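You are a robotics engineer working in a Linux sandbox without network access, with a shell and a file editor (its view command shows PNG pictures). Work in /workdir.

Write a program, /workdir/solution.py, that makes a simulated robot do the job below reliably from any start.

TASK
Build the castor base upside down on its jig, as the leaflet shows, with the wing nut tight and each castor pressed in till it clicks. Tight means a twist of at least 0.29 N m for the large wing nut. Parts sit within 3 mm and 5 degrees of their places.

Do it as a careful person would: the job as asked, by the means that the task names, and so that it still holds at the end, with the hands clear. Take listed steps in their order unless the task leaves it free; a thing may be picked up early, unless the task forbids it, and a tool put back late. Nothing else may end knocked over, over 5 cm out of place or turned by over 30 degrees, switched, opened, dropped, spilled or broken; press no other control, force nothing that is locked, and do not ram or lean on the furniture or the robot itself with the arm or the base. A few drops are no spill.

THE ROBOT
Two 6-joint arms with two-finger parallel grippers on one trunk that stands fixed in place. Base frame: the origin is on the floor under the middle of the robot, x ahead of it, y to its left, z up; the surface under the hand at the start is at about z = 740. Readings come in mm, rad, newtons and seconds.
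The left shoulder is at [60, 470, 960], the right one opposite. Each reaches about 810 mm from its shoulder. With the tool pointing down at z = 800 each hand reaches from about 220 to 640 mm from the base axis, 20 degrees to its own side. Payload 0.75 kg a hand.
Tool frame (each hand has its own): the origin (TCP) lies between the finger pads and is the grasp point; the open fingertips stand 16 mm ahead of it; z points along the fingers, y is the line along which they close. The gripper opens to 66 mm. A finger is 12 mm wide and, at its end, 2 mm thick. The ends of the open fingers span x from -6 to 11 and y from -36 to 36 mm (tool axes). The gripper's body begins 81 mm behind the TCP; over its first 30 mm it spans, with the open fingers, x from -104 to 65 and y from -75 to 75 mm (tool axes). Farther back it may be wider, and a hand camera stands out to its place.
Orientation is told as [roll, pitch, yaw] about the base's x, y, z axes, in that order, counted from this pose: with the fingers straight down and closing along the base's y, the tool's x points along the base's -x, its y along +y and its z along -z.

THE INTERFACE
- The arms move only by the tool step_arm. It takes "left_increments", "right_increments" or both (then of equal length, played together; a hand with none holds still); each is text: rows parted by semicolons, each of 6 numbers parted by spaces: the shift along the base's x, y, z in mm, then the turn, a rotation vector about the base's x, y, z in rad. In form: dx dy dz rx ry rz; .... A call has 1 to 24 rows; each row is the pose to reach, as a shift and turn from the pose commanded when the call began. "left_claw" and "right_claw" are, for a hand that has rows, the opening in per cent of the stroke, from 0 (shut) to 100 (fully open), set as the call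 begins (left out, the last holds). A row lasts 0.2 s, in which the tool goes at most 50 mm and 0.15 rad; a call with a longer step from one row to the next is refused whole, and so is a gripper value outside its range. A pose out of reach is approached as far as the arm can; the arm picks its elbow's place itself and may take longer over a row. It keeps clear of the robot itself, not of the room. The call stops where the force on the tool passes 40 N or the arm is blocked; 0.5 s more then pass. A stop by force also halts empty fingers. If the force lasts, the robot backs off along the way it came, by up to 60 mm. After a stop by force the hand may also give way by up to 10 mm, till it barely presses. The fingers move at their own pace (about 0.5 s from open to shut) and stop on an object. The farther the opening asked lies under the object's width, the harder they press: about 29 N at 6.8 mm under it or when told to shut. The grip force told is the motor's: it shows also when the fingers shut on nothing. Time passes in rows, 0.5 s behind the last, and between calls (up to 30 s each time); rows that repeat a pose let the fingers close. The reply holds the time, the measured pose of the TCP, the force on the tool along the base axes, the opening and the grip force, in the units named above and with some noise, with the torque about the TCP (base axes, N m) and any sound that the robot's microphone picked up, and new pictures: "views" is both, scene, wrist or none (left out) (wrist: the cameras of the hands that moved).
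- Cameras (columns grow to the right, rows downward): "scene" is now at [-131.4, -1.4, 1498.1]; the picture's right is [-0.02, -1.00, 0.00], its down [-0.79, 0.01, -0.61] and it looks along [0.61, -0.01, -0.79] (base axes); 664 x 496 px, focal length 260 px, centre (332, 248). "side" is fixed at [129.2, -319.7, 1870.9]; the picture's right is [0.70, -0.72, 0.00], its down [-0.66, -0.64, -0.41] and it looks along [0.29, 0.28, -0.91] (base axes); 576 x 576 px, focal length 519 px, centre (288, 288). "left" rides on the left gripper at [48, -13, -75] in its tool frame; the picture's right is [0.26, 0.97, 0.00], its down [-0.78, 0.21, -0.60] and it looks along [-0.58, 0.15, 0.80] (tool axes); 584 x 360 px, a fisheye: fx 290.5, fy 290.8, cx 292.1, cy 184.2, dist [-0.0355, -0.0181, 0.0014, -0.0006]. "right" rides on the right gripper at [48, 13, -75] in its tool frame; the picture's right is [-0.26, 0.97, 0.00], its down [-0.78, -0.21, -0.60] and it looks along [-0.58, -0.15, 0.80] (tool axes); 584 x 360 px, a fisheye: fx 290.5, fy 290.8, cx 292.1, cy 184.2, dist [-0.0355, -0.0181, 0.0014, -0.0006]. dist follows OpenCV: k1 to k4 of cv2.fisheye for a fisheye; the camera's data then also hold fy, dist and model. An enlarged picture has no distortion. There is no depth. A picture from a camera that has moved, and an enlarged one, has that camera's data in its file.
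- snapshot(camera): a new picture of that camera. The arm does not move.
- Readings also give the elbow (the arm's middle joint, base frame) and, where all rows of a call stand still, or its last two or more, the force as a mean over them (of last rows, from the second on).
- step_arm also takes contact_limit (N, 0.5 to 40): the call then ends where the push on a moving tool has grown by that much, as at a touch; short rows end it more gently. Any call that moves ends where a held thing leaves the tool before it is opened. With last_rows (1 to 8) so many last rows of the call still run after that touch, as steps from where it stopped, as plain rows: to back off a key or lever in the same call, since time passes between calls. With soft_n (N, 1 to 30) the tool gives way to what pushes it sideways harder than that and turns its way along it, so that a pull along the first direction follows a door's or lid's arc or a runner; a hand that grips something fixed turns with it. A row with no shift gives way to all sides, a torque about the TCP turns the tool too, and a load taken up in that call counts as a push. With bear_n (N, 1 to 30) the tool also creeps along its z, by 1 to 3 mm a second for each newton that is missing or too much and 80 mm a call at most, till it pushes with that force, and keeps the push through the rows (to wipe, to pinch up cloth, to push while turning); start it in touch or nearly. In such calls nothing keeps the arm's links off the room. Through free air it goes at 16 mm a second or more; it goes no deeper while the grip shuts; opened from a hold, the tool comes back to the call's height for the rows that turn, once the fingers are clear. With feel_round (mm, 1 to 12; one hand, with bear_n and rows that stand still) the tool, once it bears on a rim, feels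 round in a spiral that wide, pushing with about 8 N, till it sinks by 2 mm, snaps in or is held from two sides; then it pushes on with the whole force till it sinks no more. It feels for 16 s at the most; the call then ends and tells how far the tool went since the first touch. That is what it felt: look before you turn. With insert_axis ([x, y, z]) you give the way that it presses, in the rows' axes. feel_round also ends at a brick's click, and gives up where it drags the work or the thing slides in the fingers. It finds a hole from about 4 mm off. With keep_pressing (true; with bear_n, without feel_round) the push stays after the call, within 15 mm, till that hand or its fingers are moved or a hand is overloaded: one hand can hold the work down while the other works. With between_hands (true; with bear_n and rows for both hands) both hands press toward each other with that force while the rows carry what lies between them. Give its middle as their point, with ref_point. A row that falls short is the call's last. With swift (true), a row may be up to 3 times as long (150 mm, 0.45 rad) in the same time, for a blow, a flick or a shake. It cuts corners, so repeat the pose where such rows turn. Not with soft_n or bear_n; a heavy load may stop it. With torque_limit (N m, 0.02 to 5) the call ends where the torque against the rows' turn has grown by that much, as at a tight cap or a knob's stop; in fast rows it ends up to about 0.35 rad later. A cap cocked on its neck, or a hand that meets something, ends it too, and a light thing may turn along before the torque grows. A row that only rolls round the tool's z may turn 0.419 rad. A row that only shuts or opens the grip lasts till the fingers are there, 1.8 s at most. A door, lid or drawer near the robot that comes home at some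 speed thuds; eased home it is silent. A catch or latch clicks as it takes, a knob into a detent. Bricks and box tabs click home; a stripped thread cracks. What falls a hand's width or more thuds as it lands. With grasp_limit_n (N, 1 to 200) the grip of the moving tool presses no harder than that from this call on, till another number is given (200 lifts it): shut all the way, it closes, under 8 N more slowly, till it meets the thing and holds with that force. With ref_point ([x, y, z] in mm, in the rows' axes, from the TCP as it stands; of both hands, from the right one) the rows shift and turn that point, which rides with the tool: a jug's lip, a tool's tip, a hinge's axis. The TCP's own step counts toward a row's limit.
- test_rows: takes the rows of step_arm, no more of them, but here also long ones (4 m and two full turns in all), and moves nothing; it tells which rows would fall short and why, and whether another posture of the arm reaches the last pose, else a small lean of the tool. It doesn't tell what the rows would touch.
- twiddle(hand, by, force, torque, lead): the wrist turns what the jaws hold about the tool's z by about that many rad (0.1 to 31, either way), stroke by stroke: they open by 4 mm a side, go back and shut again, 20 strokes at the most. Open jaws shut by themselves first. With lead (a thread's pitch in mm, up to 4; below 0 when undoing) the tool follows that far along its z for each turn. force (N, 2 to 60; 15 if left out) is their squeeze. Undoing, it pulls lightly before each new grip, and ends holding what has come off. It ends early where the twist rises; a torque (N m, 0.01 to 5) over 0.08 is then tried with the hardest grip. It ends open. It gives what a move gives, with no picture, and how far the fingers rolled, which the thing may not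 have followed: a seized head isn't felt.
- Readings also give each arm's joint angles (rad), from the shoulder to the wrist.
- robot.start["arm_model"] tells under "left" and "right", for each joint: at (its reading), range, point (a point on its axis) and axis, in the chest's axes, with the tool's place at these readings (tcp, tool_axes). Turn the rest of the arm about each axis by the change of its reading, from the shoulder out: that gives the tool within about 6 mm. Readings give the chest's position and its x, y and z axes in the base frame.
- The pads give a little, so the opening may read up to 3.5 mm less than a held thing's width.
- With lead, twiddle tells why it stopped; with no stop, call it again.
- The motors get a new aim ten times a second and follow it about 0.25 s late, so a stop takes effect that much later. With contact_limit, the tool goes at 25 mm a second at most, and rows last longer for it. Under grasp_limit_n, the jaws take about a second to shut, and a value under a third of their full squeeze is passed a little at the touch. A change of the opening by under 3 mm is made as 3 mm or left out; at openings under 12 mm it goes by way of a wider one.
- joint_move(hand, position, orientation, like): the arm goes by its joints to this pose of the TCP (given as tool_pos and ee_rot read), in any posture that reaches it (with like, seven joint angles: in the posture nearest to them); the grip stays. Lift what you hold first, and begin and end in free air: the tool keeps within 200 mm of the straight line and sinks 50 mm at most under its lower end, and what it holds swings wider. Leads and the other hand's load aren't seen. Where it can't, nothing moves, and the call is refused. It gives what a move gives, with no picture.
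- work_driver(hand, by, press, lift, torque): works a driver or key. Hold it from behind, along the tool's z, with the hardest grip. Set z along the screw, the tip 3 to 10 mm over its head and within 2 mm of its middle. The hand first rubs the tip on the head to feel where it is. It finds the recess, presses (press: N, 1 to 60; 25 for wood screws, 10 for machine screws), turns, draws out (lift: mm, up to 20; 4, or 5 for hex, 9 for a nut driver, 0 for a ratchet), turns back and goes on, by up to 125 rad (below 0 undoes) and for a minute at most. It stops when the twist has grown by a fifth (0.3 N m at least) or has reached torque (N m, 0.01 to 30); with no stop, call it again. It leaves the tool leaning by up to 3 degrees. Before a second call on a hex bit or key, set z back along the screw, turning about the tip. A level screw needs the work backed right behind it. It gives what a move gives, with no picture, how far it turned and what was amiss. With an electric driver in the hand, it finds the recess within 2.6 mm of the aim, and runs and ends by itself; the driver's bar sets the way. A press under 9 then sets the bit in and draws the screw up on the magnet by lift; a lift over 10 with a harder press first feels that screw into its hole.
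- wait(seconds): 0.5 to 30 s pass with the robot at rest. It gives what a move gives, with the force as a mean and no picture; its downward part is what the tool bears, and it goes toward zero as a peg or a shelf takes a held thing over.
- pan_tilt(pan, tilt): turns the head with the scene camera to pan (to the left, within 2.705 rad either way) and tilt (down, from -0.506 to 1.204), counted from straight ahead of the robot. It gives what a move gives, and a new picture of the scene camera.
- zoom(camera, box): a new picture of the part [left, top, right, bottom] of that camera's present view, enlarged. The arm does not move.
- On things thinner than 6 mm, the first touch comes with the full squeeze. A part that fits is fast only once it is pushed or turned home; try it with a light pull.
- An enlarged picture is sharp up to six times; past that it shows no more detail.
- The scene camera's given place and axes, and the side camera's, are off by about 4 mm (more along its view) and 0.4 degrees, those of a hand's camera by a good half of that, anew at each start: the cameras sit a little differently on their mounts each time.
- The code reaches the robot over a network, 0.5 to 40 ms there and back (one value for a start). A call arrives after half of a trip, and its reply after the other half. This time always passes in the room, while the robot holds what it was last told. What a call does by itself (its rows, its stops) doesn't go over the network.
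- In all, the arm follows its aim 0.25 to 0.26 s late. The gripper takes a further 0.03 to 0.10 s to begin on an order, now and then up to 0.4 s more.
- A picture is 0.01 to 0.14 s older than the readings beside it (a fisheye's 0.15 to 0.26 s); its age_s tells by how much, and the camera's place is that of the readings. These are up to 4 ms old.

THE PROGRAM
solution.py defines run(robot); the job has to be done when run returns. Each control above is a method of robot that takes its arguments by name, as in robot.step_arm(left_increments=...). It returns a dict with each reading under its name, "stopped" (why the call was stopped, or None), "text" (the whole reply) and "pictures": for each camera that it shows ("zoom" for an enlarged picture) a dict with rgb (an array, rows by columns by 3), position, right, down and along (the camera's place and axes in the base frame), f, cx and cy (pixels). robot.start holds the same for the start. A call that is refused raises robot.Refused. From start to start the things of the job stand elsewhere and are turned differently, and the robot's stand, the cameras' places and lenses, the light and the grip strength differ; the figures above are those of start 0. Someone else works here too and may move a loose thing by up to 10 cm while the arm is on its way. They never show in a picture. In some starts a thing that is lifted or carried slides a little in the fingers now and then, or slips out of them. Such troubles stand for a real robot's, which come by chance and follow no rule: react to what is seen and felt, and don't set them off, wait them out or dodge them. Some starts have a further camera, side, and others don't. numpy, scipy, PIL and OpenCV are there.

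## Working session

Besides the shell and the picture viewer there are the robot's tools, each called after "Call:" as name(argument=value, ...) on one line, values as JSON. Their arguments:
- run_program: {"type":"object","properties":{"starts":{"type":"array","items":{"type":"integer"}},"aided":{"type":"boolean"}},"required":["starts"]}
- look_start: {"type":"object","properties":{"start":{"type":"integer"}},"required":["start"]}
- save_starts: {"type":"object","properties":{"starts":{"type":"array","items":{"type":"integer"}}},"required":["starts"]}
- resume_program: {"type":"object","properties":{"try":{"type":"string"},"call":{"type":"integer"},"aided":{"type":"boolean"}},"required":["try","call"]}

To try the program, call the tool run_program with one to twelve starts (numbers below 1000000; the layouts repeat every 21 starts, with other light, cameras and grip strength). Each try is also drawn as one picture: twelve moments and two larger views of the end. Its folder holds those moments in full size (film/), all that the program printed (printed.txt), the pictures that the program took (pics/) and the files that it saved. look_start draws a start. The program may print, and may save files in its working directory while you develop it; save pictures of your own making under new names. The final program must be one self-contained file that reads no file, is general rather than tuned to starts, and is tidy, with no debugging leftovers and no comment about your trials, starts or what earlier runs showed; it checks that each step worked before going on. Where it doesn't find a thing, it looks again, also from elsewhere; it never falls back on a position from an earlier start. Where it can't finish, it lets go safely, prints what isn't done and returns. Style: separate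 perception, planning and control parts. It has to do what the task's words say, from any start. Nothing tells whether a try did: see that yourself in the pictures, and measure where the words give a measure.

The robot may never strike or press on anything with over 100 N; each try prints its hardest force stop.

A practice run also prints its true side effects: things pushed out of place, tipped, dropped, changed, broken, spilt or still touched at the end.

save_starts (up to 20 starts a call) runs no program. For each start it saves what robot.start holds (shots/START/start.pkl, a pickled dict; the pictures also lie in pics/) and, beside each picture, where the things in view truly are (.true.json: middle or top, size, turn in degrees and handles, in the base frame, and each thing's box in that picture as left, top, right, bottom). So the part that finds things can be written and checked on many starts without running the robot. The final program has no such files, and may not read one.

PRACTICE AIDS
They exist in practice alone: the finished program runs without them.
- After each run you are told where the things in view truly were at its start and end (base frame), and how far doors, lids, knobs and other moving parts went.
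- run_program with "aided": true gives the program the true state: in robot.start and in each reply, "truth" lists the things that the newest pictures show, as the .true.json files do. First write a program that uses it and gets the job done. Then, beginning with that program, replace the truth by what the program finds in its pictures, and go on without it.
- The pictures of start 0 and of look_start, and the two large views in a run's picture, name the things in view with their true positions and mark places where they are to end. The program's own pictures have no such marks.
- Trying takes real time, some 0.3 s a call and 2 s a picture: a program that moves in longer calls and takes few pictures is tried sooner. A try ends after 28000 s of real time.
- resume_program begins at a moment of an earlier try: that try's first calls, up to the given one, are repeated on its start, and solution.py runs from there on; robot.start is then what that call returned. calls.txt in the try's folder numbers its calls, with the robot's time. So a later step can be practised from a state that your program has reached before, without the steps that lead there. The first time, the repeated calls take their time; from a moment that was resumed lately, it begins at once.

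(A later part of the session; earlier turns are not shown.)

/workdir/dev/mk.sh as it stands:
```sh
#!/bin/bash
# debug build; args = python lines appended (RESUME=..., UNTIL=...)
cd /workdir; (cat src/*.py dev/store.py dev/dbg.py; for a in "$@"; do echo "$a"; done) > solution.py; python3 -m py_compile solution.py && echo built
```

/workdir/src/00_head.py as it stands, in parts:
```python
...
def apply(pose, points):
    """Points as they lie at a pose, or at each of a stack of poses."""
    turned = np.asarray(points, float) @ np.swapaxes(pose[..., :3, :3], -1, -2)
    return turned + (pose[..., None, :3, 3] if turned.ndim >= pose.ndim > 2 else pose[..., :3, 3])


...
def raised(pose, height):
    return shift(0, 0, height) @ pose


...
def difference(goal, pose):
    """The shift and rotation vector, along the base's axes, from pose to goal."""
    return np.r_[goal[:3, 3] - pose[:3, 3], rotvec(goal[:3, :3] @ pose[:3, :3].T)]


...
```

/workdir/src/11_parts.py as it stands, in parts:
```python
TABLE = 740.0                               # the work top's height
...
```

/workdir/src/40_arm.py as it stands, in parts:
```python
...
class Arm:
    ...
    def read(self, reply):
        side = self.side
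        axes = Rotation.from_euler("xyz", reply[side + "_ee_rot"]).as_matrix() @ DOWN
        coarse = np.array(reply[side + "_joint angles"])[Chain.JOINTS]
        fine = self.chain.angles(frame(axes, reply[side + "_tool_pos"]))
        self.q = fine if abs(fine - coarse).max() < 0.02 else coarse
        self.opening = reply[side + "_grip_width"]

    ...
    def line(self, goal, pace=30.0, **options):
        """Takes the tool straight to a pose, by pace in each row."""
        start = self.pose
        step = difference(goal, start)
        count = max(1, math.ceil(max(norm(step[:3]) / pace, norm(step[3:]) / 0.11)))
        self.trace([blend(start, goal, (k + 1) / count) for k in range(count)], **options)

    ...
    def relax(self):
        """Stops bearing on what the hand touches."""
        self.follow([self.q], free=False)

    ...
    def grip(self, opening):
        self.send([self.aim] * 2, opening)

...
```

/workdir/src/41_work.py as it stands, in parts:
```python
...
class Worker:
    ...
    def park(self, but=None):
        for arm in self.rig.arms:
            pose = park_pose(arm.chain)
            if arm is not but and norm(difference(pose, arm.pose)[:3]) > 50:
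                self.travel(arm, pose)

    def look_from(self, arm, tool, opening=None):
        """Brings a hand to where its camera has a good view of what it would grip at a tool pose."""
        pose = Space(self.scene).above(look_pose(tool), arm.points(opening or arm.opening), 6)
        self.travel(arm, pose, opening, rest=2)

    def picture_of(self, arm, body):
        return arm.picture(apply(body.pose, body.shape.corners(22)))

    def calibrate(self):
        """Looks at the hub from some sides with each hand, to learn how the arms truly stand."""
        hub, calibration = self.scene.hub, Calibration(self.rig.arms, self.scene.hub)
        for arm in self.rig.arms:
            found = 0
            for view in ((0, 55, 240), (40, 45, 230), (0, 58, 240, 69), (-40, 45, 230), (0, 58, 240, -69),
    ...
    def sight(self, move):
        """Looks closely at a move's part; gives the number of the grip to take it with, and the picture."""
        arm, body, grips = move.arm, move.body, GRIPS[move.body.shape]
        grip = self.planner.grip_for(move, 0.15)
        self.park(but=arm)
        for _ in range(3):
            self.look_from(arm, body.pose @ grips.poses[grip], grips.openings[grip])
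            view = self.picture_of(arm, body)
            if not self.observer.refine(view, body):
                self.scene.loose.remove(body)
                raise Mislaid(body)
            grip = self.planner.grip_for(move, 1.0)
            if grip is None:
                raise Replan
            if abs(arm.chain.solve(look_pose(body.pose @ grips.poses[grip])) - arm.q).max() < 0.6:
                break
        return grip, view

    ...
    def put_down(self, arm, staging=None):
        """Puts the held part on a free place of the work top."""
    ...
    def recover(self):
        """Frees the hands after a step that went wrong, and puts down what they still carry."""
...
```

```bash
cd /workdir; python3 - <<'E'
import re
p='src/41_work.py'; s=open(p).read()
s=s.replace('''        for arm in self.rig.arms:
            if arm.load:
                self.put_down(arm)

''','''        for arm in self.rig.arms:
            if arm.load:
                self.put_down(arm)

    def let_go(self, arm):
        """Lowers what a hand holds till it bears on something, and leaves it there."""
        load, start = arm.load, arm.pose
        height = apply(start @ load.held, load.shape.cloud)[:, 2].min() - TABLE
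        with contextlib.suppress(Trouble):
            for drop in np.arange(8, height + 12, 8):
                arm.line(raised(start, -drop), pace=4, free=False)
                if difference(arm.pose, start)[2] > 7 - drop:
                    break
        arm.relax()
        arm.grip(load.opening)
        arm.load = None

''')
open(p,'w').write(s)
p='src/90_job.py'; s=open(p).read()
s=s.replace('''        for _ in range(3):
            with contextlib.suppress(Trouble):
                self.worker.recover()
''','''        for attempt in range(4):
            with contextlib.suppress(Trouble):
                for arm in self.rig.arms:
                    if arm.load and attempt >= 2:
                        self.worker.let_go(arm)
                self.worker.recover()
''')
open(p,'w').write(s)
E
cat src/33_plan.py src/31_space.py
```

```text
@dataclasses.dataclass
class Move:
    """Taking a loose part: to its seat, or to a staging place if there is one."""

    cost: float
    arm: "Arm"
    body: Body
    onward: np.ndarray          # for each grip, the cost of going on with it
    staging: "Staging" = None


class Staging:
    """The free places where a part may be put down, and the cost of going on from each."""

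    PENALTY = 4.0               # for each time that a part is put down and taken again

    def __init__(self, scene, arms, body, finish):
        """finish has, for each arm, the cost of seating the part with each grip."""
        space, grips = Space(scene, [body]), GRIPS[body.shape]
        self.poses, self.costs = self.places(scene, space, arms, body)
        rates = {arm: grips.rate(space, arm.chain, self.poses) for arm in arms}
        self.onward = {arm: np.full(len(grips.poses), NEVER) for arm in arms}
        self.values = self.costs
        for _ in range(2 if len(self.poses) else 0):
            self.values = self.costs + self.PENALTY + np.min([
                (rates[arm] + grips.costs + np.minimum(finish[arm], self.onward[arm])).min(1)
                for arm in arms], 0)
            self.onward = {arm: (rates[arm] + self.values[:, None]).min(0) for arm in arms}

    @staticmethod
    def places(scene, space, arms, body):
        """Some poses of the part on the bare work top, and what each costs for lack of room."""
        shape, grid = body.shape, Relief.grid()
        free = Relief.within(scene.top, 25) & (space.relief.height < TABLE + 1)
        room = cv2.distanceTransform(free.astype(np.uint8), cv2.DIST_L2, 5) * Relief.CELL
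        spots = []
        for arm in arms:
            reach = np.linalg.norm((grid - arm.chain.shoulder)[..., :2], axis=-1)
            merit = np.minimum(room, shape.radius + 60) - 0.25 * np.maximum(abs(reach - 410) - 70, 0)
            merit[(room < min(shape.radius, 30) + 8) | (reach > 680)] = -np.inf
            for _ in range(4):
                if np.isfinite(merit.max()):
                    spots.append(grid[np.unravel_index(merit.argmax(), merit.shape)])
                    merit[np.linalg.norm(grid - spots[-1], axis=-1) < 70] = -np.inf
        rests = resting(shape, [*STAGING_UPS[shape], body.pose[2, :3]], 18)
        extra = np.where(np.arange(len(rests)) < len(rests) - 18, 0.0, 3.0)
        poses = (shift(np.reshape(spots, (-1, 1, 3))) @ rests).reshape(-1, 4, 4)
        poses[:, :2, 3] -= (poses[:, :3, :3] @ shape.middle)[:, :2]
        least = room[Relief.cells(apply(poses, shape.cloud))].min(1)
        costs = np.tile(extra, len(spots)) + np.maximum(45 - least, 0) / 25
        return poses[least > 8], costs[least > 8]

    def best(self, space, arm, load):
        """The place for a part as it is held; where there is none, the one that it came from."""
        costs = space.rate(arm.chain, self.poses @ inverse(load.held), load.opening, load.width, arm.mass)
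        costs += np.minimum(self.values, self.costs + 30)
        return self.poses[costs.argmin()] if np.isfinite(costs).any() else load.origin


STAGING_UPS = {LEG: [EZ], DISC: [EZ], WASHER: [EZ], NUT: [EZ], BUSH: [EZ, (1, 0, 0.2)], CASTOR: [EY, -EY]}


class Planner:
    """Chooses the part, the arm, the grip and the seat, and how to turn the hub for them."""

    STEP = 6 * DEG              # of the hub's turns

    def __init__(self, scene, arms):
        self.scene, self.arms = scene, arms
        self.sectors = {}
        self.tried = []         # the tool's pose at each grip that has not led to its end
        self.hints = []         # where parts were last seen that have gone from there

    def seats(self, shape):
        """The slot and the pose of each way in which a part may go into an empty seat."""
        spins = FITTINGS[shape].spins
        pairs = list(itertools.product(self.scene.empty(shape), turn(EZ, np.arange(spins) * 2 * math.pi / spins)))
        return ([slot for slot, _ in pairs],
                np.array([self.scene.hub.pose @ seat_pose(shape, slot) @ spin for slot, spin in pairs]))

    def seating_costs(self, space, arm, shape, seats):
        """The cost of each seat (rows) with each grip, and of the pressing that may be left to do."""
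        grips = GRIPS[shape]
        costs = grips.seating + grips.rate(space, arm.chain, raised(seats, max(FITTINGS[shape].end, 0)),
                                           np.isfinite(grips.seating))
        left = costs[:, grips.presses].min(1) if grips.presses.any() else np.zeros(len(seats))
        return costs + np.where(grips.presses, 0, left[:, None]), left

    def seat_for(self, arm, load):
        """The best slot and pose for a part as it is held, or None."""
        space, (slots, seats) = Space(self.scene), self.seats(load.shape)
        tools = raised(seats, max(FITTINGS[load.shape].end, 0)) @ inverse(load.held)
        costs = space.rate(arm.chain, tools, load.opening, load.width, arm.mass)
        costs[np.isin(slots, [self.scene.slot_near(body) for body in self.scene.riders()])] = NEVER
        if not load.presses:
            costs += self.seating_costs(space, arm, load.shape, seats)[1]
        costs += 0.05 * abs(arm.chain.solve(tools) - arm.q).max(1)
        return (slots[costs.argmin()], seats[costs.argmin()]) if np.isfinite(costs).any() else None

    def taking_costs(self, body, arms, without=()):
        """For each arm, the cost of each grip on a loose part."""
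        space, grips = Space(self.scene, [body, *without]), GRIPS[body.shape]
        costs, tools = grips.costs.astype(float), body.pose @ grips.poses
        for tool in self.tried:
            relative = inverse(tool) @ tools
            costs += 1.5 * ((np.linalg.norm(relative[:, :3, 3], axis=1) < 12) & (np.trace(relative, 0, 1, 2) > 3.85))
        return {arm: costs + grips.rate(space, arm.chain, body.pose[None])[0] for arm in arms}

    def grip_for(self, move, nearness):
        """The number of the best grip for a move, or None; nearness favours the present posture."""
        arm = move.arm
        costs = self.taking_costs(move.body, [arm])[arm] + move.onward
        looks = arm.chain.solve(look_pose(move.body.pose @ GRIPS[move.body.shape].poses))
        costs += nearness * np.linalg.norm(looks - arm.q, axis=1)
        return costs.argmin() if np.isfinite(costs).any() else None

    def fitting_move(self, bodies):
        """The best next move toward seating one of some loose parts of a kind, or None."""
        shape, space = bodies[0].shape, Space(self.scene)
        seats = self.seats(shape)[1]
        finish = {arm: self.seating_costs(space, arm, shape, seats)[0].min(0) for arm in self.arms}
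        taking = {body: self.taking_costs(body, self.arms) for body in bodies if not self.scene.lying_on(body)}
        moves = [Move((costs[arm] + finish[arm]).min(), arm, body, finish[arm])
                 for body, costs in taking.items() for arm in self.arms]
        for body in sorted(taking, key=lambda body: min(costs.min() for costs in taking[body].values())):
            if not any(move.cost < Staging.PENALTY + 2 or move.staging for move in moves):
                moves += self.staging_moves(body, finish)
        moves = [move for move in moves if move.cost < NEVER]
        return min(moves, key=lambda move: move.cost) if moves else self.freeing_move(bodies)

    def staging(self, body, finish=None):
        return Staging(self.scene, self.arms, body, finish or dict.fromkeys(self.arms, GRIPS[body.shape].seating))

    def staging_moves(self, body, finish=None):
        staging, taking = self.staging(body, finish), self.taking_costs(body, self.arms)
        moves = [Move((taking[arm] + staging.onward[arm]).min(), arm, body, staging.onward[arm], staging)
                 for arm in self.arms]
        return [move for move in moves if move.cost < NEVER]

    def clearing_move(self, body):
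        """The best move that puts a part down elsewhere, where it is easy to take again; or None."""
        moves = [] if self.scene.lying_on(body) else self.staging_moves(body)
        return min(moves, key=lambda move: move.cost) if moves else None

    def freeing_move(self, bodies):
        """A move that takes away what lies on one of some parts or keeps the fingers off it."""
        for body in bodies:
            near = [other for other in self.scene.loose if other is not body
                    and norm(other.centre - body.centre) < other.shape.radius + body.shape.radius + 40]
            gains = {other: min(costs.min() for costs in self.taking_costs(body, self.arms, [other]).values())
                     for other in near}
            for other in self.scene.lying_on(body) or sorted(near, key=gains.get):
                if move := self.clearing_move(other):
                    return move
        return None

    def freeing_turn(self, bodies):
        """One of some parts, and the turn of the hub that takes the legs out of the way to it; or None."""
        scene, options = self.scene, []
        for angle in np.array([18, -18, 36, -36]) * DEG:
            if self.push(angle):
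                scene.turn_hub(angle)
                options += [(min(costs.min() for costs in self.taking_costs(body, self.arms).values()) + abs(angle),
                             body, angle) for body in bodies]
                scene.turn_hub(-angle)
        options = [option for option in options if option[0] < NEVER]
        return min(options, key=lambda option: option[0])[1:] if options else None

    def search_points(self):
        """The places to look at closely for a part that is missing, the likeliest first."""
        yield from self.hints[::-1][:2]
        places = [self.scene.centre + (x, y, 0) for y in range(-520, 521, 173) for x in (-170, 20, 190)]
        inside = Relief.within(self.scene.top, 0) & (self.scene.tall < TABLE + 100)
        last = self.hints[-1] if self.hints else self.scene.centre
        yield from sorted((place for place in places if inside[Relief.cells(place)]), key=lambda place: norm(place - last))

    def sector(self, arm, shape):
        """An arm's strain at a seat, for each STEP of the seat's direction from the hub."""
        if (arm, shape) not in self.sectors:
            grips, fitting = GRIPS[shape], FITTINGS[shape]
            good = grips.seating < 0.5
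            spins = turn(EZ, np.arange(0, fitting.spins, 2) * 2 * math.pi / fitting.spins)
            tools = seat_pose(shape, 0) @ spins[:, None] @ grips.poses[good]
            costs = grips.seating[good] + 1 + tools[..., 2, 2]
            self.sectors[arm, shape] = np.array([
                (costs + arm.chain.strain(arm.chain.solve(shift(self.scene.centre) @ turn(EZ, angle) @ tools))).min()
                for angle in np.arange(0, 2 * math.pi - 0.01, self.STEP)])
        return self.sectors[arm, shape]

    def hub_turn(self, bodies):
        """How far to turn the hub so that empty seats for these parts come within easy reach."""
        shape, scene = bodies[0].shape, self.scene
        if FITTINGS[shape].count == 1 or len(scene.empty(LEG)) == FITTINGS[LEG].count:
            return 0.0
        arm = min(self.arms, key=lambda arm: min(norm(body.centre - arm.chain.shoulder) for body in bodies))
        sector = self.sector(arm, shape)
        turns = np.arange(-30, 31) * self.STEP
        angles = heading(scene.hub.pose[:, 0]) + turns[:, None] + np.array(scene.empty(shape)) * 72 * DEG
        excess = np.interp(angles, np.arange(len(sector)) * self.STEP, np.minimum(sector - sector.min(), 9),
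                           period=2 * math.pi)
        if excess[turns == 0].min() < 1.0:
            return 0.0
        merit = (np.clip(1.6 - excess, 0, None) * (excess < 0.8)).sum(1) - 0.25 * abs(turns)
        merit -= 0.08 * abs(wrap(scene.turned + turns))
        for way in (1, -1):
            push = self.push(way * math.pi)
            merit -= np.where(turns * way > (abs(push.angle) if push else 0), 0.7 if push else NEVER, 0)
        return turns[merit.argmax()]

    def push(self, angle):
        """The fingertip's push on a leg that turns the hub by as much of an angle as it can; or None."""
        scene, way = self.scene, np.sign(angle)
        turns = turn(EZ, np.linspace(0, angle, 2 + int(abs(angle) / self.STEP)))
        pushes = []
        for arm, (shape, slot), radius, tilt, roll in itertools.product(
                self.arms, scene.fitted, (165, 120), (0, 15, 30), (0, math.pi)):
            if shape is LEG:
                axes = rot(EY * tilt * DEG) @ DOWN @ rot(EZ * roll)
                flank = 18.03 - (radius - 59.5) * 0.0406 + 4.5 + (165 - radius) * 0.03
                tool = turn(EZ, slot * 72 * DEG) @ frame(axes, [radius, -way * flank, 36] - axes @ TIP)
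                path = scene.hub.pose @ turns @ tool
                start = shift(scene.hub.pose[:3, :3] @ rot(EZ * slot * 72 * DEG) @ EY * -way * 17) @ path[0]
                q = arm.chain.solve(np.r_[[raised(start, 80)], path])
                jumps = abs(np.diff(q, axis=0)).max(1) > 0.7
                costs = np.maximum.accumulate(np.where(jumps, NEVER, arm.chain.strain(q[1:])))
                count = (costs < 2.5).sum() * arm.chain.allows(q[0])
                if count >= min(4, len(turns)):
                    done = angle * (count - 1) / (len(turns) - 1)
                    pushes.append(Push(costs[count - 1] * 0.1 + (165 - radius) / 200 - abs(done),
                                       arm, slot, done, start, path[:count]))
        space, bare = Space(scene), Space(scene, assembly=False)
        for push in sorted(pushes, key=lambda push: push.cost):
            points = hand_points(push.arm.chain, 0)
            if (space.crowding(push.start[None], points)[0] < 1 and space.crowding(push.path[:1], points[points[:, 2] < -12])[0] < 3
                    and bare.crowding(push.path, points).max() < 3):
                return push
        return None

    def fork(self):
        """The arm and the least tilt with which it reaches the nut at ease."""
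        for tilt in np.arange(8, 40) * DEG:
            for arm in self.arms:
                fork = Fork(arm, self.scene.centre, tilt)
                q = arm.chain.solve(np.array([fork.pose(STUD_TOP), fork.pose(STUD_TOP + 40)]))
                if q[0, 2] > 0.7 and arm.chain.allows(q).all():
                    return fork
        return None

    def brace(self, fork):
        """The other arm, a slot and a grip on its leg's end, well clear of the fork; or None."""
        arm = next(arm for arm in self.arms if arm is not fork.arm)
        swept = apply(fork.pose(STUD_TOP + 10) @ turn(EZ, np.arange(18) * 20 * DEG), hand_points(fork.arm.chain, 66))
        tree, points, options = KDTree(swept.reshape(-1, 3)), hand_points(arm.chain, 60), []
        grips = Grips(fan((SOCKET - 2, 0, 22), spokes((-20, 0, 20)), -EZ, range(-40, 41, 8), 33.9, 26))
        for slot in range(FITTINGS[LEG].count):
            leg = self.scene.hub.pose @ seat_pose(LEG, slot)
            costs = grips.rate(Space(self.scene, assembly=False), arm.chain, leg[None])[0]
            for cost, grip in zip(costs, grips.poses):
                if cost < NEVER and (gap := tree.query(apply(leg @ grip, points))[0].min()) > 20:
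                    options.append((cost + max(70 - gap, 0) / 15, slot, grip))
        return (arm, *min(options, key=lambda option: option[0])[1:]) if options else None


@dataclasses.dataclass
class Push:
    """Turning the hub by an angle, with shut fingers on the side of the leg in a slot."""

    cost: float
    arm: "Arm"
    slot: int
    angle: float
    start: np.ndarray           # the tool's pose a little off the leg
    path: np.ndarray


@dataclasses.dataclass
class Fork:
    """An arm that turns the nut with its fingers astride it, by rolling its tilted hand."""

    arm: "Arm"
    centre: np.ndarray
    tilt: float

    def pose(self, height):
        """The tool's pose, unrolled, with the fingertips about this high over the work top."""
        away = heading(self.centre - self.arm.chain.shoulder)
        axes = rot(EZ * away) @ rot(-EY * self.tilt) @ DOWN
        return frame(axes, self.centre + (height + 5) * EZ - axes[:, 2] * (TIP[2] - 5 / math.cos(self.tilt)))

    def roll_for(self, nut):
        """The roll to start a stroke from: with the fingers square to the wings."""
        rolls = np.arange(-2.9, 0.3, 0.02)
        closing = (self.pose(0) @ turn(EZ, rolls))[:, :3, 1]
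        return rolls[abs(closing @ nut[:3, 0]).argmin()]


def box_points(xs, ys, zs):
    """Points on the faces of a box."""
    grid = np.array(list(itertools.product(
        *(np.linspace(low, high, 2 + (high - low) // 20) for low, high in (xs, ys, zs)))))
    return grid[((grid == grid.min(0)) | (grid == grid.max(0))).any(1)]


FINGER_POINTS = np.array([
    (x, y, TIP[2] - back) for back in (0, 3, 6, 10, 15, 21, 28, 36, 46, 61, 78)
    for x in np.linspace(-1.5 - 0.35 * min(back, 61), 9 + 0.3 * min(back, 61), 3 + back // 20)
    for y in (0.1 * min(back, 61), min(2 + 0.39 * back, 23))])
PALM_POINTS = np.vstack([           # of the right hand: its rail, its two cameras and its wrist
    box_points((-28, 28), (-80, 80), (-112, -75)), box_points((39, 69), (-1, 29), (-98, -67)),
    box_points((-110, -57), (-27, 27), (-138, -92)), box_points((-42, 42), (-42, 42), (-240, -170))[::2]])


def hand_points(chain, *openings):
    """Points all over a hand, in the tool's frame, with the fingers at each of some openings."""
    fingers = [(FINGER_POINTS + EY * opening / 2) * [1, side, 1] for opening in openings for side in (1, -1)]
    return np.vstack([PALM_POINTS * [1, -chain.outward, 1], *fingers])


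def look_pose(tool):
    """Where the hand's camera has a good view of what the tool is to grip."""
    return tool @ shift(10, 0, -65)


def view_pose(arm, point, side, rise, distance, roll=0.0):
    """The tool's pose for a wide view of a point: from so far to the side of the arm's own way to it."""
    sight = np.array([-math.sin(22 * DEG), 0, math.cos(22 * DEG)])
    axes = (rot(EZ * (heading(point - arm.chain.shoulder) + side * DEG)) @ rot(EY * (rise - 68) * DEG)
            @ DOWN @ rot(EZ * roll * DEG))
    return frame(axes, point - axes @ (arm.mount[:3, 3] + sight * distance))


def park_pose(chain):
    """Where a hand is out of the other's way and out of the head's view."""
    return frame(rot(EZ * 0.3 * chain.outward) @ DOWN, (330, 550 * chain.outward, 1080))


class Space:
    """The free room over the work top. What is free at a pose is free all the way up from it."""

    PRICES = {0: 4.0, 2: 2.0, 4: 0.8, 8: 0.25, 12: 0.0}     # of a hand with so many mm round it
    MARGIN, GAP = 12, 20                                    # beside and under a hand on its way
    DETOURS = sorted(itertools.product(np.arange(0, 0.9, 0.04), (0, 0.2, 0.45, 0.7)),
                     key=lambda detour: detour[0] + 0.3 * detour[1])

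    def __init__(self, scene, without=(), assembly=True):
        bodies = scene.loose + scene.fixtures + (scene.assembly() if assembly else [])
        self.relief = Relief([body for body in bodies if body not in without], scene.ground)
        self.maps = {}

    def heights(self, margin):
        if margin not in self.maps:
            self.maps[margin] = self.relief.widened(margin)
        return self.maps[margin]

    def clearance(self, poses, points, margin=MARGIN):
        """How high some points, at each pose, are over whatever is near them."""
        world = apply(poses, points)
        return (world[..., 2] - self.heights(margin)[Relief.cells(world)]).min(-1)

    def crowding(self, poses, points):
        """The price of each pose for the narrowness round some points; infinite where they hit."""
        prices = np.full(len(poses), np.inf)
        for first in range(0, len(poses), 1000):
            world = apply(poses[first:first + 1000], points)
            cells = np.ravel_multi_index(Relief.cells(world), Relief.SIZE)
            for margin, price in self.PRICES.items():
                room = (world[..., 2] - self.heights(margin).take(cells)).min(1)
                prices[first:first + 1000][room > margin / 4] = price
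        return prices

    def rate(self, chain, tools, openings, widths, mass):
        """The cost of gripping or letting go at each of some tool poses, coming from above."""
        steep = -tools[:, 2, 2]
        costs = np.where((steep > 0.45) & (abs(tools[:, 2, 1]) < 0.3), 1 - steep, np.inf)
        able = np.flatnonzero(np.isfinite(costs))
        q = chain.solve(tools[able])
        costs[able] += chain.strain(q, mass)
        for other in (raised(tools[able], 70), look_pose(tools[able])):
            near = chain.solve(other)
            costs[able[~chain.allows(near, 0.04) | (abs(near - q).max(1) > 0.8)]] = np.inf
        jaws = np.broadcast_to(np.c_[openings, widths], (len(tools), 2))
        for pair in np.unique(jaws[np.isfinite(costs)], axis=0):
            able = np.isfinite(costs) & (jaws == pair).all(1)
            costs[able] += self.crowding(tools[able], hand_points(chain, *pair))
        return costs

    def above(self, pose, points, gap=GAP):
        """The pose, raised till the points are clear of everything by a gap."""
        return raised(pose, float(np.clip(gap - self.clearance(pose, points), 0, 110)))

    def climb(self, chain, q, points, mass=0.0):
        """The joint angles on the way up from q, as far as is needed and within reach."""
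        pose, path = chain.forward(q), [q]
        rise = self.above(pose, points)[2, 3] - pose[2, 3]
        for height in np.linspace(0, rise, 1 + math.ceil((rise - 2) / 28))[1:]:
            higher = chain.toward(raised(pose, height), path[-1], mass)
            miss = difference(chain.forward(higher), raised(pose, height))
            if norm(miss[:3]) > 8 or abs(higher - path[-1]).max() > 0.6:
                break
            path.append(higher)
        return path

    def route(self, chain, start, end, points, mass):
        """Joint angles from start to end: up, across as low as is safe, and down; or None."""
        up, down = self.climb(chain, start, points, mass), self.climb(chain, end, points)
        ends = np.array([up[-1], down[-1]])
        spare = np.clip(chain.reserve(up[-1], mass) - 0.1, 0.3, 1.2)       # wherever the shoulder rises
        for margin in (self.MARGIN, 4, 0):
            least = min(self.GAP - 6, self.clearance(chain.forward(ends), points, margin).min() - 4)
            for path in self.crossings(chain, *ends, burdened=spare < 1.2) if least > 0 else ():
                rising = path[:-1][np.diff(path[:, 1]) < 0]
                if (chain.allows(path[1:-1], -0.05).all() and (chain.reserve(rising, mass) > spare).all()
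                        and self.clearance(chain.forward(path), points, margin).min() > least):
                    return [*up[1:], *path[3::3], *down[-2::-1]]
        return None

    def crossings(self, chain, start, end, burdened):
        """The ways across, the lowest first. A burdened arm may first tuck its hand in sideways."""
        for lift, fold in self.DETOURS:
            yield self.arch(chain, start, end, np.array([0, -lift, fold, 0, 0, 0]))
        for side in sorted((1, -1), key=lambda side: -side * start[3]) if burdened else ():
            tucking = start[None]
            for joint, angle in ((2, min(start[2], 0.63)), (3, 1.45 * side), (4, 2.0)):
                goal = np.where(np.arange(6) == joint, angle, tucking[-1])
                tucking = np.r_[tucking, self.arch(chain, tucking[-1], goal, 0)[1:]]
            for lift, fold in self.DETOURS[::3]:
                yield np.r_[tucking, self.arch(chain, tucking[-1], end, np.array([0, -lift, fold, 0, 0, 0]))[1:]]

    @staticmethod
    def arch(chain, start, end, bulge):
        """Joint angles from start to end, with a bulge between: three for each row of a move."""
        def sampled(count):
            share = np.linspace(0, 1, count + 1)[:, None]
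            return start + (end - start) * share + bulge * np.minimum(4 * np.minimum(share, 1 - share), 1)
        coarse = sampled(8)
        poses = chain.reading(coarse)
        steps = np.array([difference(a, b) for a, b in zip(poses[1:], poses)])
        rows = max(np.linalg.norm(steps[:, :3], axis=1).max() / 40, abs(np.diff(coarse, axis=0)).max() / 0.22,
                   np.linalg.norm(steps[:, 3:], axis=1).max() / 0.125) * 8
        return sampled(3 * max(1, math.ceil(rows)))
```

```bash
cd /workdir; dev/mk.sh "Job.TROUBLES=10"
```

```text
built
```

Call:
run_program(starts=[68,42,49,43])

```text
start 68: the program ran to its end; ended at 1568 s after 1430 calls; force stops 0; side effects: none; picture: runs/036_start68/film.png
truly, at the start (base frame, mm): stool leg middle [348.0, 243.0, 760.0], turned -99.0 degrees; castor bush middle [356.0, -135.0, 752.0], turned -81.0 degrees; stool leg middle [433.0, 397.0, 760.0], turned 85.0 degrees; castor bush middle [315.0, -353.0, 752.0], turned 121.0 degrees; stool leg middle [508.0, 337.0, 760.0], turned 84.0 degrees; castor bush middle [712.0, -389.0, 752.0], turned -27.0 degrees; stool leg middle [709.0, 304.0, 760.0], turned 98.0 degrees; castor bush middle [310.0, -206.0, 752.0], turned -169.0 degrees; stool leg middle [617.0, 354.0, 760.0], turned -86.0 degrees; castor bush middle [472.0, -330.0, 764.0], turned 97.0 degrees; clamp disc middle [764.0, -290.0, 748.0], turned 16.0 degrees; clamp washer middle [380.0, -250.0, 763.0], turned -90.0 degrees; stool castor middle [643.0, -243.0, 761.0], turned 4.0 degrees; stool castor middle [322.0, -445.0, 761.0], turned 145.0 degrees; stool castor middle [629.0, -486.0, 761.0], turned 84.0 degrees; stool castor middle [435.0, -489.0, 761.0], turned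 -73.0 degrees
truly, at the end (base frame, mm): stool leg middle [671.0, -6.0, 782.0], turned -10.0 degrees; castor bush middle [375.0, -72.0, 790.0], turned -63.0 degrees; stool leg middle [606.0, 123.0, 782.0], turned 62.0 degrees; castor bush middle [406.0, 146.0, 790.0], turned 48.0 degrees; stool leg middle [460.0, 98.0, 782.0], turned 138.0 degrees; castor bush middle [641.0, 187.0, 790.0], turned -88.0 degrees; stool leg middle [440.0, -41.0, 782.0], turned -154.0 degrees; castor bush middle [742.0, -19.0, 790.0], turned -10.0 degrees; stool leg middle [568.0, -107.0, 782.0], turned -82.0 degrees; castor bush middle [578.0, -179.0, 790.0], turned -127.0 degrees; clamp disc middle [551.0, 15.0, 810.0], turned 87.0 degrees; clamp washer middle [551.0, 14.0, 819.0], turned 107.0 degrees; stool castor middle [570.0, -189.0, 810.0], turned -128.0 degrees; stool castor middle [730.0, -26.0, 810.0], turned -147.0 degrees; stool castor middle [386.0, -63.0, 810.0], turned 41.0 degrees; stool castor middle [636.0, 201.0, 810.0], turned 109.0 degrees
Trying again: the left arm stopped: stopped in row 1 (left hand): the held thing left the tool; the commanded pose is now the measured one.
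Trying again: the left arm stopped: stopped in row 6 (left hand): the held thing left the tool; the commanded pose is now the measured one.
Trying again: the wing nut does not come down.
Trying again: a fitted leg is not where it should be.
Trying again: a fitted leg is not where it should be.
Trying again: a fitted leg is not where it should be.
The castor base is built.

start 42: the program ran to its end; ended at 1136 s after 993 calls; force stops 0; side effects: none; picture: runs/036_start42/film.png
truly, at the start (base frame, mm): stool leg middle [405.0, 237.0, 760.0], turned 5.0 degrees; castor bush middle [279.0, -311.0, 752.0], turned 180.0 degrees; stool leg middle [338.0, 379.0, 760.0], turned -111.0 degrees; castor bush middle [358.0, -165.0, 752.0], turned -89.0 degrees; stool leg middle [452.0, 390.0, 760.0], turned 89.0 degrees; castor bush middle [290.0, -134.0, 750.0], turned -36.0 degrees; stool leg middle [514.0, 373.0, 760.0], turned 90.0 degrees; castor bush middle [597.0, -15.0, 764.0], turned 129.0 degrees; stool leg middle [646.0, 360.0, 760.0], turned -109.0 degrees; castor bush middle [484.0, -227.0, 752.0], turned 160.0 degrees; clamp disc middle [670.0, -269.0, 748.0], turned -97.0 degrees; clamp washer middle [330.0, -250.0, 763.0], turned -90.0 degrees; stool castor middle [293.0, -167.0, 761.0], turned 28.0 degrees; stool castor middle [663.0, -341.0, 761.0], turned -1.0 degrees; stool castor middle [448.0, -515.0, 761.0], turned 132.0 degrees; stool castor middle [536.0, -255.0, 761.0], turned 74.0 degrees
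truly, at the end (base frame, mm): stool leg middle [397.0, 80.0, 782.0], turned 148.0 degrees; castor bush middle [335.0, 117.0, 790.0], turned -93.0 degrees; stool leg middle [536.0, 132.0, 782.0], turned 73.0 degrees; castor bush middle [574.0, -167.0, 790.0], turned 0.0 degrees; stool leg middle [546.0, -100.0, 782.0], turned -68.0 degrees; castor bush middle [351.0, -111.0, 790.0], turned -108.0 degrees; stool leg middle [406.0, -64.0, 782.0], turned -140.0 degrees; castor bush middle [695.0, 28.0, 790.0], turned 4.0 degrees; stool leg middle [623.0, 22.0, 782.0], turned 4.0 degrees; castor bush middle [557.0, 201.0, 790.0], turned 4.0 degrees; clamp disc middle [500.0, 13.0, 810.0], turned 114.0 degrees; clamp washer middle [500.0, 14.0, 819.0], turned 20.0 degrees; stool castor middle [571.0, 200.0, 810.0], turned -1.0 degrees; stool castor middle [350.0, -125.0, 810.0], turned -95.0 degrees; stool castor middle [700.0, 14.0, 810.0], turned -69.0 degrees; stool castor middle [338.0, 104.0, 810.0], turned -77.0 degrees
Trying again: the fingers did not close on the leg as planned.
The castor base is built.

start 49: the program ran to its end; ended at 617 s after 545 calls; force stops 0; side effects: none; picture: runs/036_start49/film.png
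truly, at the start (base frame, mm): stool leg middle [293.0, 348.0, 760.0], turned 82.0 degrees; castor bush middle [585.0, -293.0, 752.0], turned 19.0 degrees; stool leg middle [387.0, 215.0, 760.0], turned 90.0 degrees; castor bush middle [274.0, -472.0, 752.0], turned 134.0 degrees; stool leg middle [460.0, 234.0, 760.0], turned 91.0 degrees; castor bush middle [266.0, -179.0, 752.0], turned 130.0 degrees; stool leg middle [514.0, 273.0, 760.0], turned 90.0 degrees; castor bush middle [510.0, -242.0, 764.0], turned 53.0 degrees; stool leg middle [665.0, 255.0, 760.0], turned 52.0 degrees; castor bush middle [341.0, -577.0, 752.0], turned -103.0 degrees; clamp disc middle [725.0, -479.0, 748.0], turned 72.0 degrees; clamp washer middle [330.0, -350.0, 763.0], turned -90.0 degrees; stool castor middle [590.0, -407.0, 761.0], turned 17.0 degrees; stool castor middle [507.0, -365.0, 761.0], turned -57.0 degrees; stool castor middle [767.0, -427.0, 761.0], turned 153.0 degrees; stool castor middle [715.0, -530.0, 761.0], turned -44.0 degrees
truly, at the end (base frame, mm): stool leg middle [604.0, -151.0, 782.0], turned -33.0 degrees; castor bush middle [585.0, -293.0, 752.0], turned 19.0 degrees; stool leg middle [596.0, -7.0, 782.0], turned 39.0 degrees; castor bush middle [274.0, -472.0, 752.0], turned 134.0 degrees; stool leg middle [378.0, -92.0, 782.0], turned -177.0 degrees; castor bush middle [266.0, -179.0, 752.0], turned 130.0 degrees; stool leg middle [473.0, -205.0, 782.0], turned -103.0 degrees; castor bush middle [409.0, -344.0, 752.0], turned -33.0 degrees; stool leg middle [456.0, 29.0, 782.0], turned 112.0 degrees; castor bush middle [341.0, -577.0, 752.0], turned -103.0 degrees; clamp disc middle [725.0, -479.0, 748.0], turned 72.0 degrees; clamp washer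 middle [330.0, -350.0, 763.0], turned -90.0 degrees; stool castor middle [590.0, -407.0, 761.0], turned 17.0 degrees; stool castor middle [507.0, -365.0, 761.0], turned -57.0 degrees; stool castor middle [767.0, -427.0, 761.0], turned 153.0 degrees; stool castor middle [715.0, -530.0, 761.0], turned -44.0 degrees
Trying again: no way was found to take the clamp disc.
Trying again: no way was found to take the clamp disc.
Trying again: no way was found to take the clamp disc.
Trying again: no way was found to take the clamp disc.
Trying again: no way was found to take the clamp disc.
Trying again: no way was found to take the clamp disc.
Trying again: no way was found to take the clamp disc.
Trying again: no way was found to take the clamp disc.
Trying again: no way was found to take the clamp disc.
Trying again: no way was found to take the clamp disc.
Not done: 1 x clamp disc not fitted; 1 x washer not fitted; 1 x wing nut not fitted; 5 x bush not fitted; 5 x castor not fitted; wing nut not tight.

start 43: the program ran to its end; ended at 596 s after 592 calls; force stops 0; side effects: none; picture: runs/036_start43/film.png
truly, at the start (base frame, mm): stool leg middle [298.0, 334.0, 760.0], turned 112.0 degrees; castor bush middle [543.0, -489.0, 765.0], turned -34.0 degrees; stool leg middle [389.0, 298.0, 760.0], turned -90.0 degrees; castor bush middle [398.0, -108.0, 764.0], turned -103.0 degrees; stool leg middle [448.0, 234.0, 760.0], turned 93.0 degrees; castor bush middle [335.0, -461.0, 752.0], turned 110.0 degrees; stool leg middle [535.0, 260.0, 760.0], turned 93.0 degrees; castor bush middle [655.0, -466.0, 752.0], turned 89.0 degrees; stool leg middle [679.0, 219.0, 760.0], turned -97.0 degrees; castor bush middle [661.0, -114.0, 764.0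], turned 138.0 degrees; clamp disc middle [625.0, -338.0, 748.0], turned -65.0 degrees; clamp washer middle [330.0, -350.0, 763.0], turned -90.0 degrees; stool castor middle [620.0, -593.0, 761.0], turned -118.0 degrees; stool castor middle [273.0, -498.0, 761.0], turned 147.0 degrees; stool castor middle [671.0, -286.0, 761.0], turned 53.0 degrees; stool castor middle [442.0, -602.0, 761.0], turned 86.0 degrees
truly, at the end (base frame, mm): stool leg middle [496.0, 37.0, 782.0], turned 92.0 degrees; castor bush middle [543.0, -489.0, 765.0], turned -34.0 degrees; stool leg middle [431.0, -186.0, 782.0], turned -125.0 degrees; castor bush middle [470.0, -350.0, 752.0], turned -69.0 degrees; stool leg middle [578.0, -181.0, 782.0], turned -51.0 degrees; castor bush middle [335.0, -461.0, 752.0], turned 110.0 degrees; stool leg middle [616.0, -45.0, 782.0], turned 19.0 degrees; castor bush middle [655.0, -466.0, 752.0], turned 89.0 degrees; stool leg middle [383.0, -53.0, 782.0], turned 164.0 degrees; castor bush middle [407.0, -342.0, 752.0], turned -110.0 degrees; clamp disc middle [501.0, -85.0, 810.0], turned -22.0 degrees; clamp washer middle [501.0, -85.0, 827.0], turned 75.0 degrees; stool castor middle [620.0, -593.0, 761.0], turned -118.0 degrees; stool castor middle [273.0, -498.0, 761.0], turned 147.0 degrees; stool castor middle [527.0, -344.0, 761.0], turned 21.0 degrees; stool castor middle [442.0, -602.0, 761.0], turned 86.0 degrees
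Trying again: no way was found to take the washer.
Trying again: no way was found to take the washer.
Trying again: no way was found to take the washer.
Trying again: no way was found to take the washer.
Trying again: no way was found to take the washer.
Trying again: no way was found to take the washer.
Trying again: no way was found to take the washer.
Trying again: no way was found to take the washer.
Trying again: no way was found to take the washer.
Trying again: no way was found to take the washer.
Not done: 1 x washer not fitted; 1 x wing nut not fitted; 5 x bush not fitted; 5 x castor not fitted; wing nut not tight.
```

```bash
cd /workdir; for r in 68 42 49 43; do echo == $r; awk '/MOVE/{n=0;s=0} /look miss/{n++} / slide/{s++} /FITTED/{printf "%s:%d/%d ",$4,n,s}' runs/036_start$r/notes.txt; echo; grep "TROUBLE\|STOP\|LOST\|REFUSED\|confirm" runs/036_start$r/notes.txt | cut -c1-200 | head -20; done; cat dev/n.sh; ls runs/036_start43
```

```text
== 68
leg:7/0 leg:6/1 leg:3/0 leg:5/0 leg:4/0 clamp:3/0 washer:3/0 wing:4/0 bush:5/0 bush:3/0 bush:3/0 bush:4/0 bush:3/0 castor:3/0 castor:5/0 castor:3/0 castor:3/0 castor:3/0 
[124 124s] STOP stopped in row 1 (left hand): the held thing left the tool; the commanded pose is now the measured one
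[124 124s] TROUBLE Stopped the left arm stopped: stopped in row 1 (left hand): the held thing left the tool; the commanded pose is now the measured one ['fit_one', 'carry_out', '_', 'carry_out', 'seat
[245 264s] STOP stopped in row 6 (left hand): the held thing left the tool; the commanded pose is now the measured one
[245 264s] TROUBLE Stopped the left arm stopped: stopped in row 6 (left hand): the held thing left the tool; the commanded pose is now the measured one ['fit_one', 'carry_out', '_', 'carry_out', 'seat
[328 359s]     find_load leg LOST s0.00 n0 d[0. 0. 0. 0. 0. 0.]  cpu 0.3
[335 367s]     find_released leg LOST s0.00 n0 d[0. 0. 0. 0. 0. 0.] leg  s0.77 n339 d[-17.5   4.4   1.9   0.4  -0.3  14.4]  cpu 0.2
[674 746s] STOP stopped in row 1 (left hand): the held thing left the tool; the commanded pose is now the measured one
[813 866s] TROUBLE Trouble the wing nut does not come down ['tighten', 'run']
[1053 1124s]     confirm leg  s0.77 n597 d[-1.7 -5.   0.9 -0.2  0.2  3.1] True cpu 0.2
[1332 1477s]     find_leg leg LOST s0.00 n0 d[0. 0. 0. 0. 0. 0.]  cpu 0.2
[1332 1477s] TROUBLE Trouble a fitted leg is not where it should be ['turn_hub', '_', 'turn_hub', 'look_at_leg']
[1358 1499s]     find_leg leg LOST s0.00 n0 d[0. 0. 0. 0. 0. 0.]  cpu 0.2
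[1358 1499s] TROUBLE Trouble a fitted leg is not where it should be ['turn_hub', '_', 'turn_hub', 'look_at_leg']
[1392 1530s]     find_leg leg LOST s0.00 n0 d[0. 0. 0. 0. 0. 0.]  cpu 0.2
[1392 1530s] TROUBLE Trouble a fitted leg is not where it should be ['turn_hub', '_', 'turn_hub', 'look_at_leg']
== 42
leg:8/0 leg:5/0 leg:5/0 leg:4/0 leg:5/1 clamp:3/0 washer:4/1 wing:3/0 bush:3/0 bush:3/0 bush:4/0 bush:3/0 bush:3/0 castor:3/0 castor:4/0 castor:4/0 castor:3/0 castor:4/0 
[185 211s] TROUBLE Trouble the fingers did not close on the leg as planned ['fit_one', 'carry_out', '_', 'carry_out', '_', 'grasp']
[451 494s] STOP stopped in row 13 (left hand): the held thing left the tool; the commanded pose is now the measured one
== 49
leg:11/2 leg:5/0 leg:3/0 leg:7/0 leg:3/0 
[250 288s]     refine leg LOST s0.00 n0 d[0. 0. 0. 0. 0. 0.]  cpu 0.2
[250 288s] TROUBLE Mislaid the leg is not where it was ['fit_one', 'carry_out', '_', 'carry_out', 'sight']
[379 436s] TROUBLE Trouble no way was found to take the clamp disc ['fit_one', 'carry_out']
[399 458s] TROUBLE Trouble no way was found to take the clamp disc ['fit_one', 'carry_out']
[417 476s] TROUBLE Trouble no way was found to take the clamp disc ['fit_one', 'carry_out']
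[435 495s] TROUBLE Trouble no way was found to take the clamp disc ['fit_one', 'carry_out']
[453 515s] TROUBLE Trouble no way was found to take the clamp disc ['fit_one', 'carry_out']
[471 534s] TROUBLE Trouble no way was found to take the clamp disc ['fit_one', 'carry_out']
[489 553s] TROUBLE Trouble no way was found to take the clamp disc ['fit_one', 'carry_out']
[507 572s] TROUBLE Trouble no way was found to take the clamp disc ['fit_one', 'carry_out']
[525 590s] TROUBLE Trouble no way was found to take the clamp disc ['fit_one', 'carry_out']
[543 609s] TROUBLE Trouble no way was found to take the clamp disc ['fit_one', 'carry_out']
== 43
leg:11/2 leg:5/0 leg:4/1 leg:9/0 leg:6/1 clamp:3/0 
[468 542s]     find_released washer LOST s0.00 n0 d[0. 0. 0. 0. 0. 0.] washer LOST s0.00 n0 d[0. 0. 0. 0. 0. 0.]  cpu 0.3
[468 542s] TROUBLE Mislaid the washer is not where it was ['fit_one', 'carry_out', '_', 'carry_out', 'seat', 'finish', '_', 'release']
[482 546s] TROUBLE Trouble no way was found to take the washer ['fit_one', 'carry_out']
[496 554s] TROUBLE Trouble no way was found to take the washer ['fit_one', 'carry_out']
[508 554s] TROUBLE Trouble no way was found to take the washer ['fit_one', 'carry_out']
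[520 554s] TROUBLE Trouble no way was found to take the washer ['fit_one', 'carry_out']
[532 554s] TROUBLE Trouble no way was found to take the washer ['fit_one', 'carry_out']
[544 554s] TROUBLE Trouble no way was found to take the washer ['fit_one', 'carry_out']
[556 554s] TROUBLE Trouble no way was found to take the washer ['fit_one', 'carry_out']
[568 554s] TROUBLE Trouble no way was found to take the washer ['fit_one', 'carry_out']
[580 554s] TROUBLE Trouble no way was found to take the washer ['fit_one', 'carry_out']
[592 554s] TROUBLE Trouble no way was found to take the washer ['fit_one', 'carry_out']
#!/bin/bash
# n.sh run lo hi [extra-exclude]: compact notes
awk -F'[][ ]' -v lo=$2 -v hi=$3 '$2+0>=lo && $2+0<=hi' /workdir/runs/$1/notes.txt | grep -v "${4:-zzzz}" | sed 's/ cpu [0-9.]*//; s/  */ /g; s/\[ /[/g; s/the commanded pose is now.*//; s/ loose .*//' | cut -c1-${5:-190}
calls.txt
film
film.png
log.pkl
notes.txt
o
pics
printed.txt
s
solution.py
st
```

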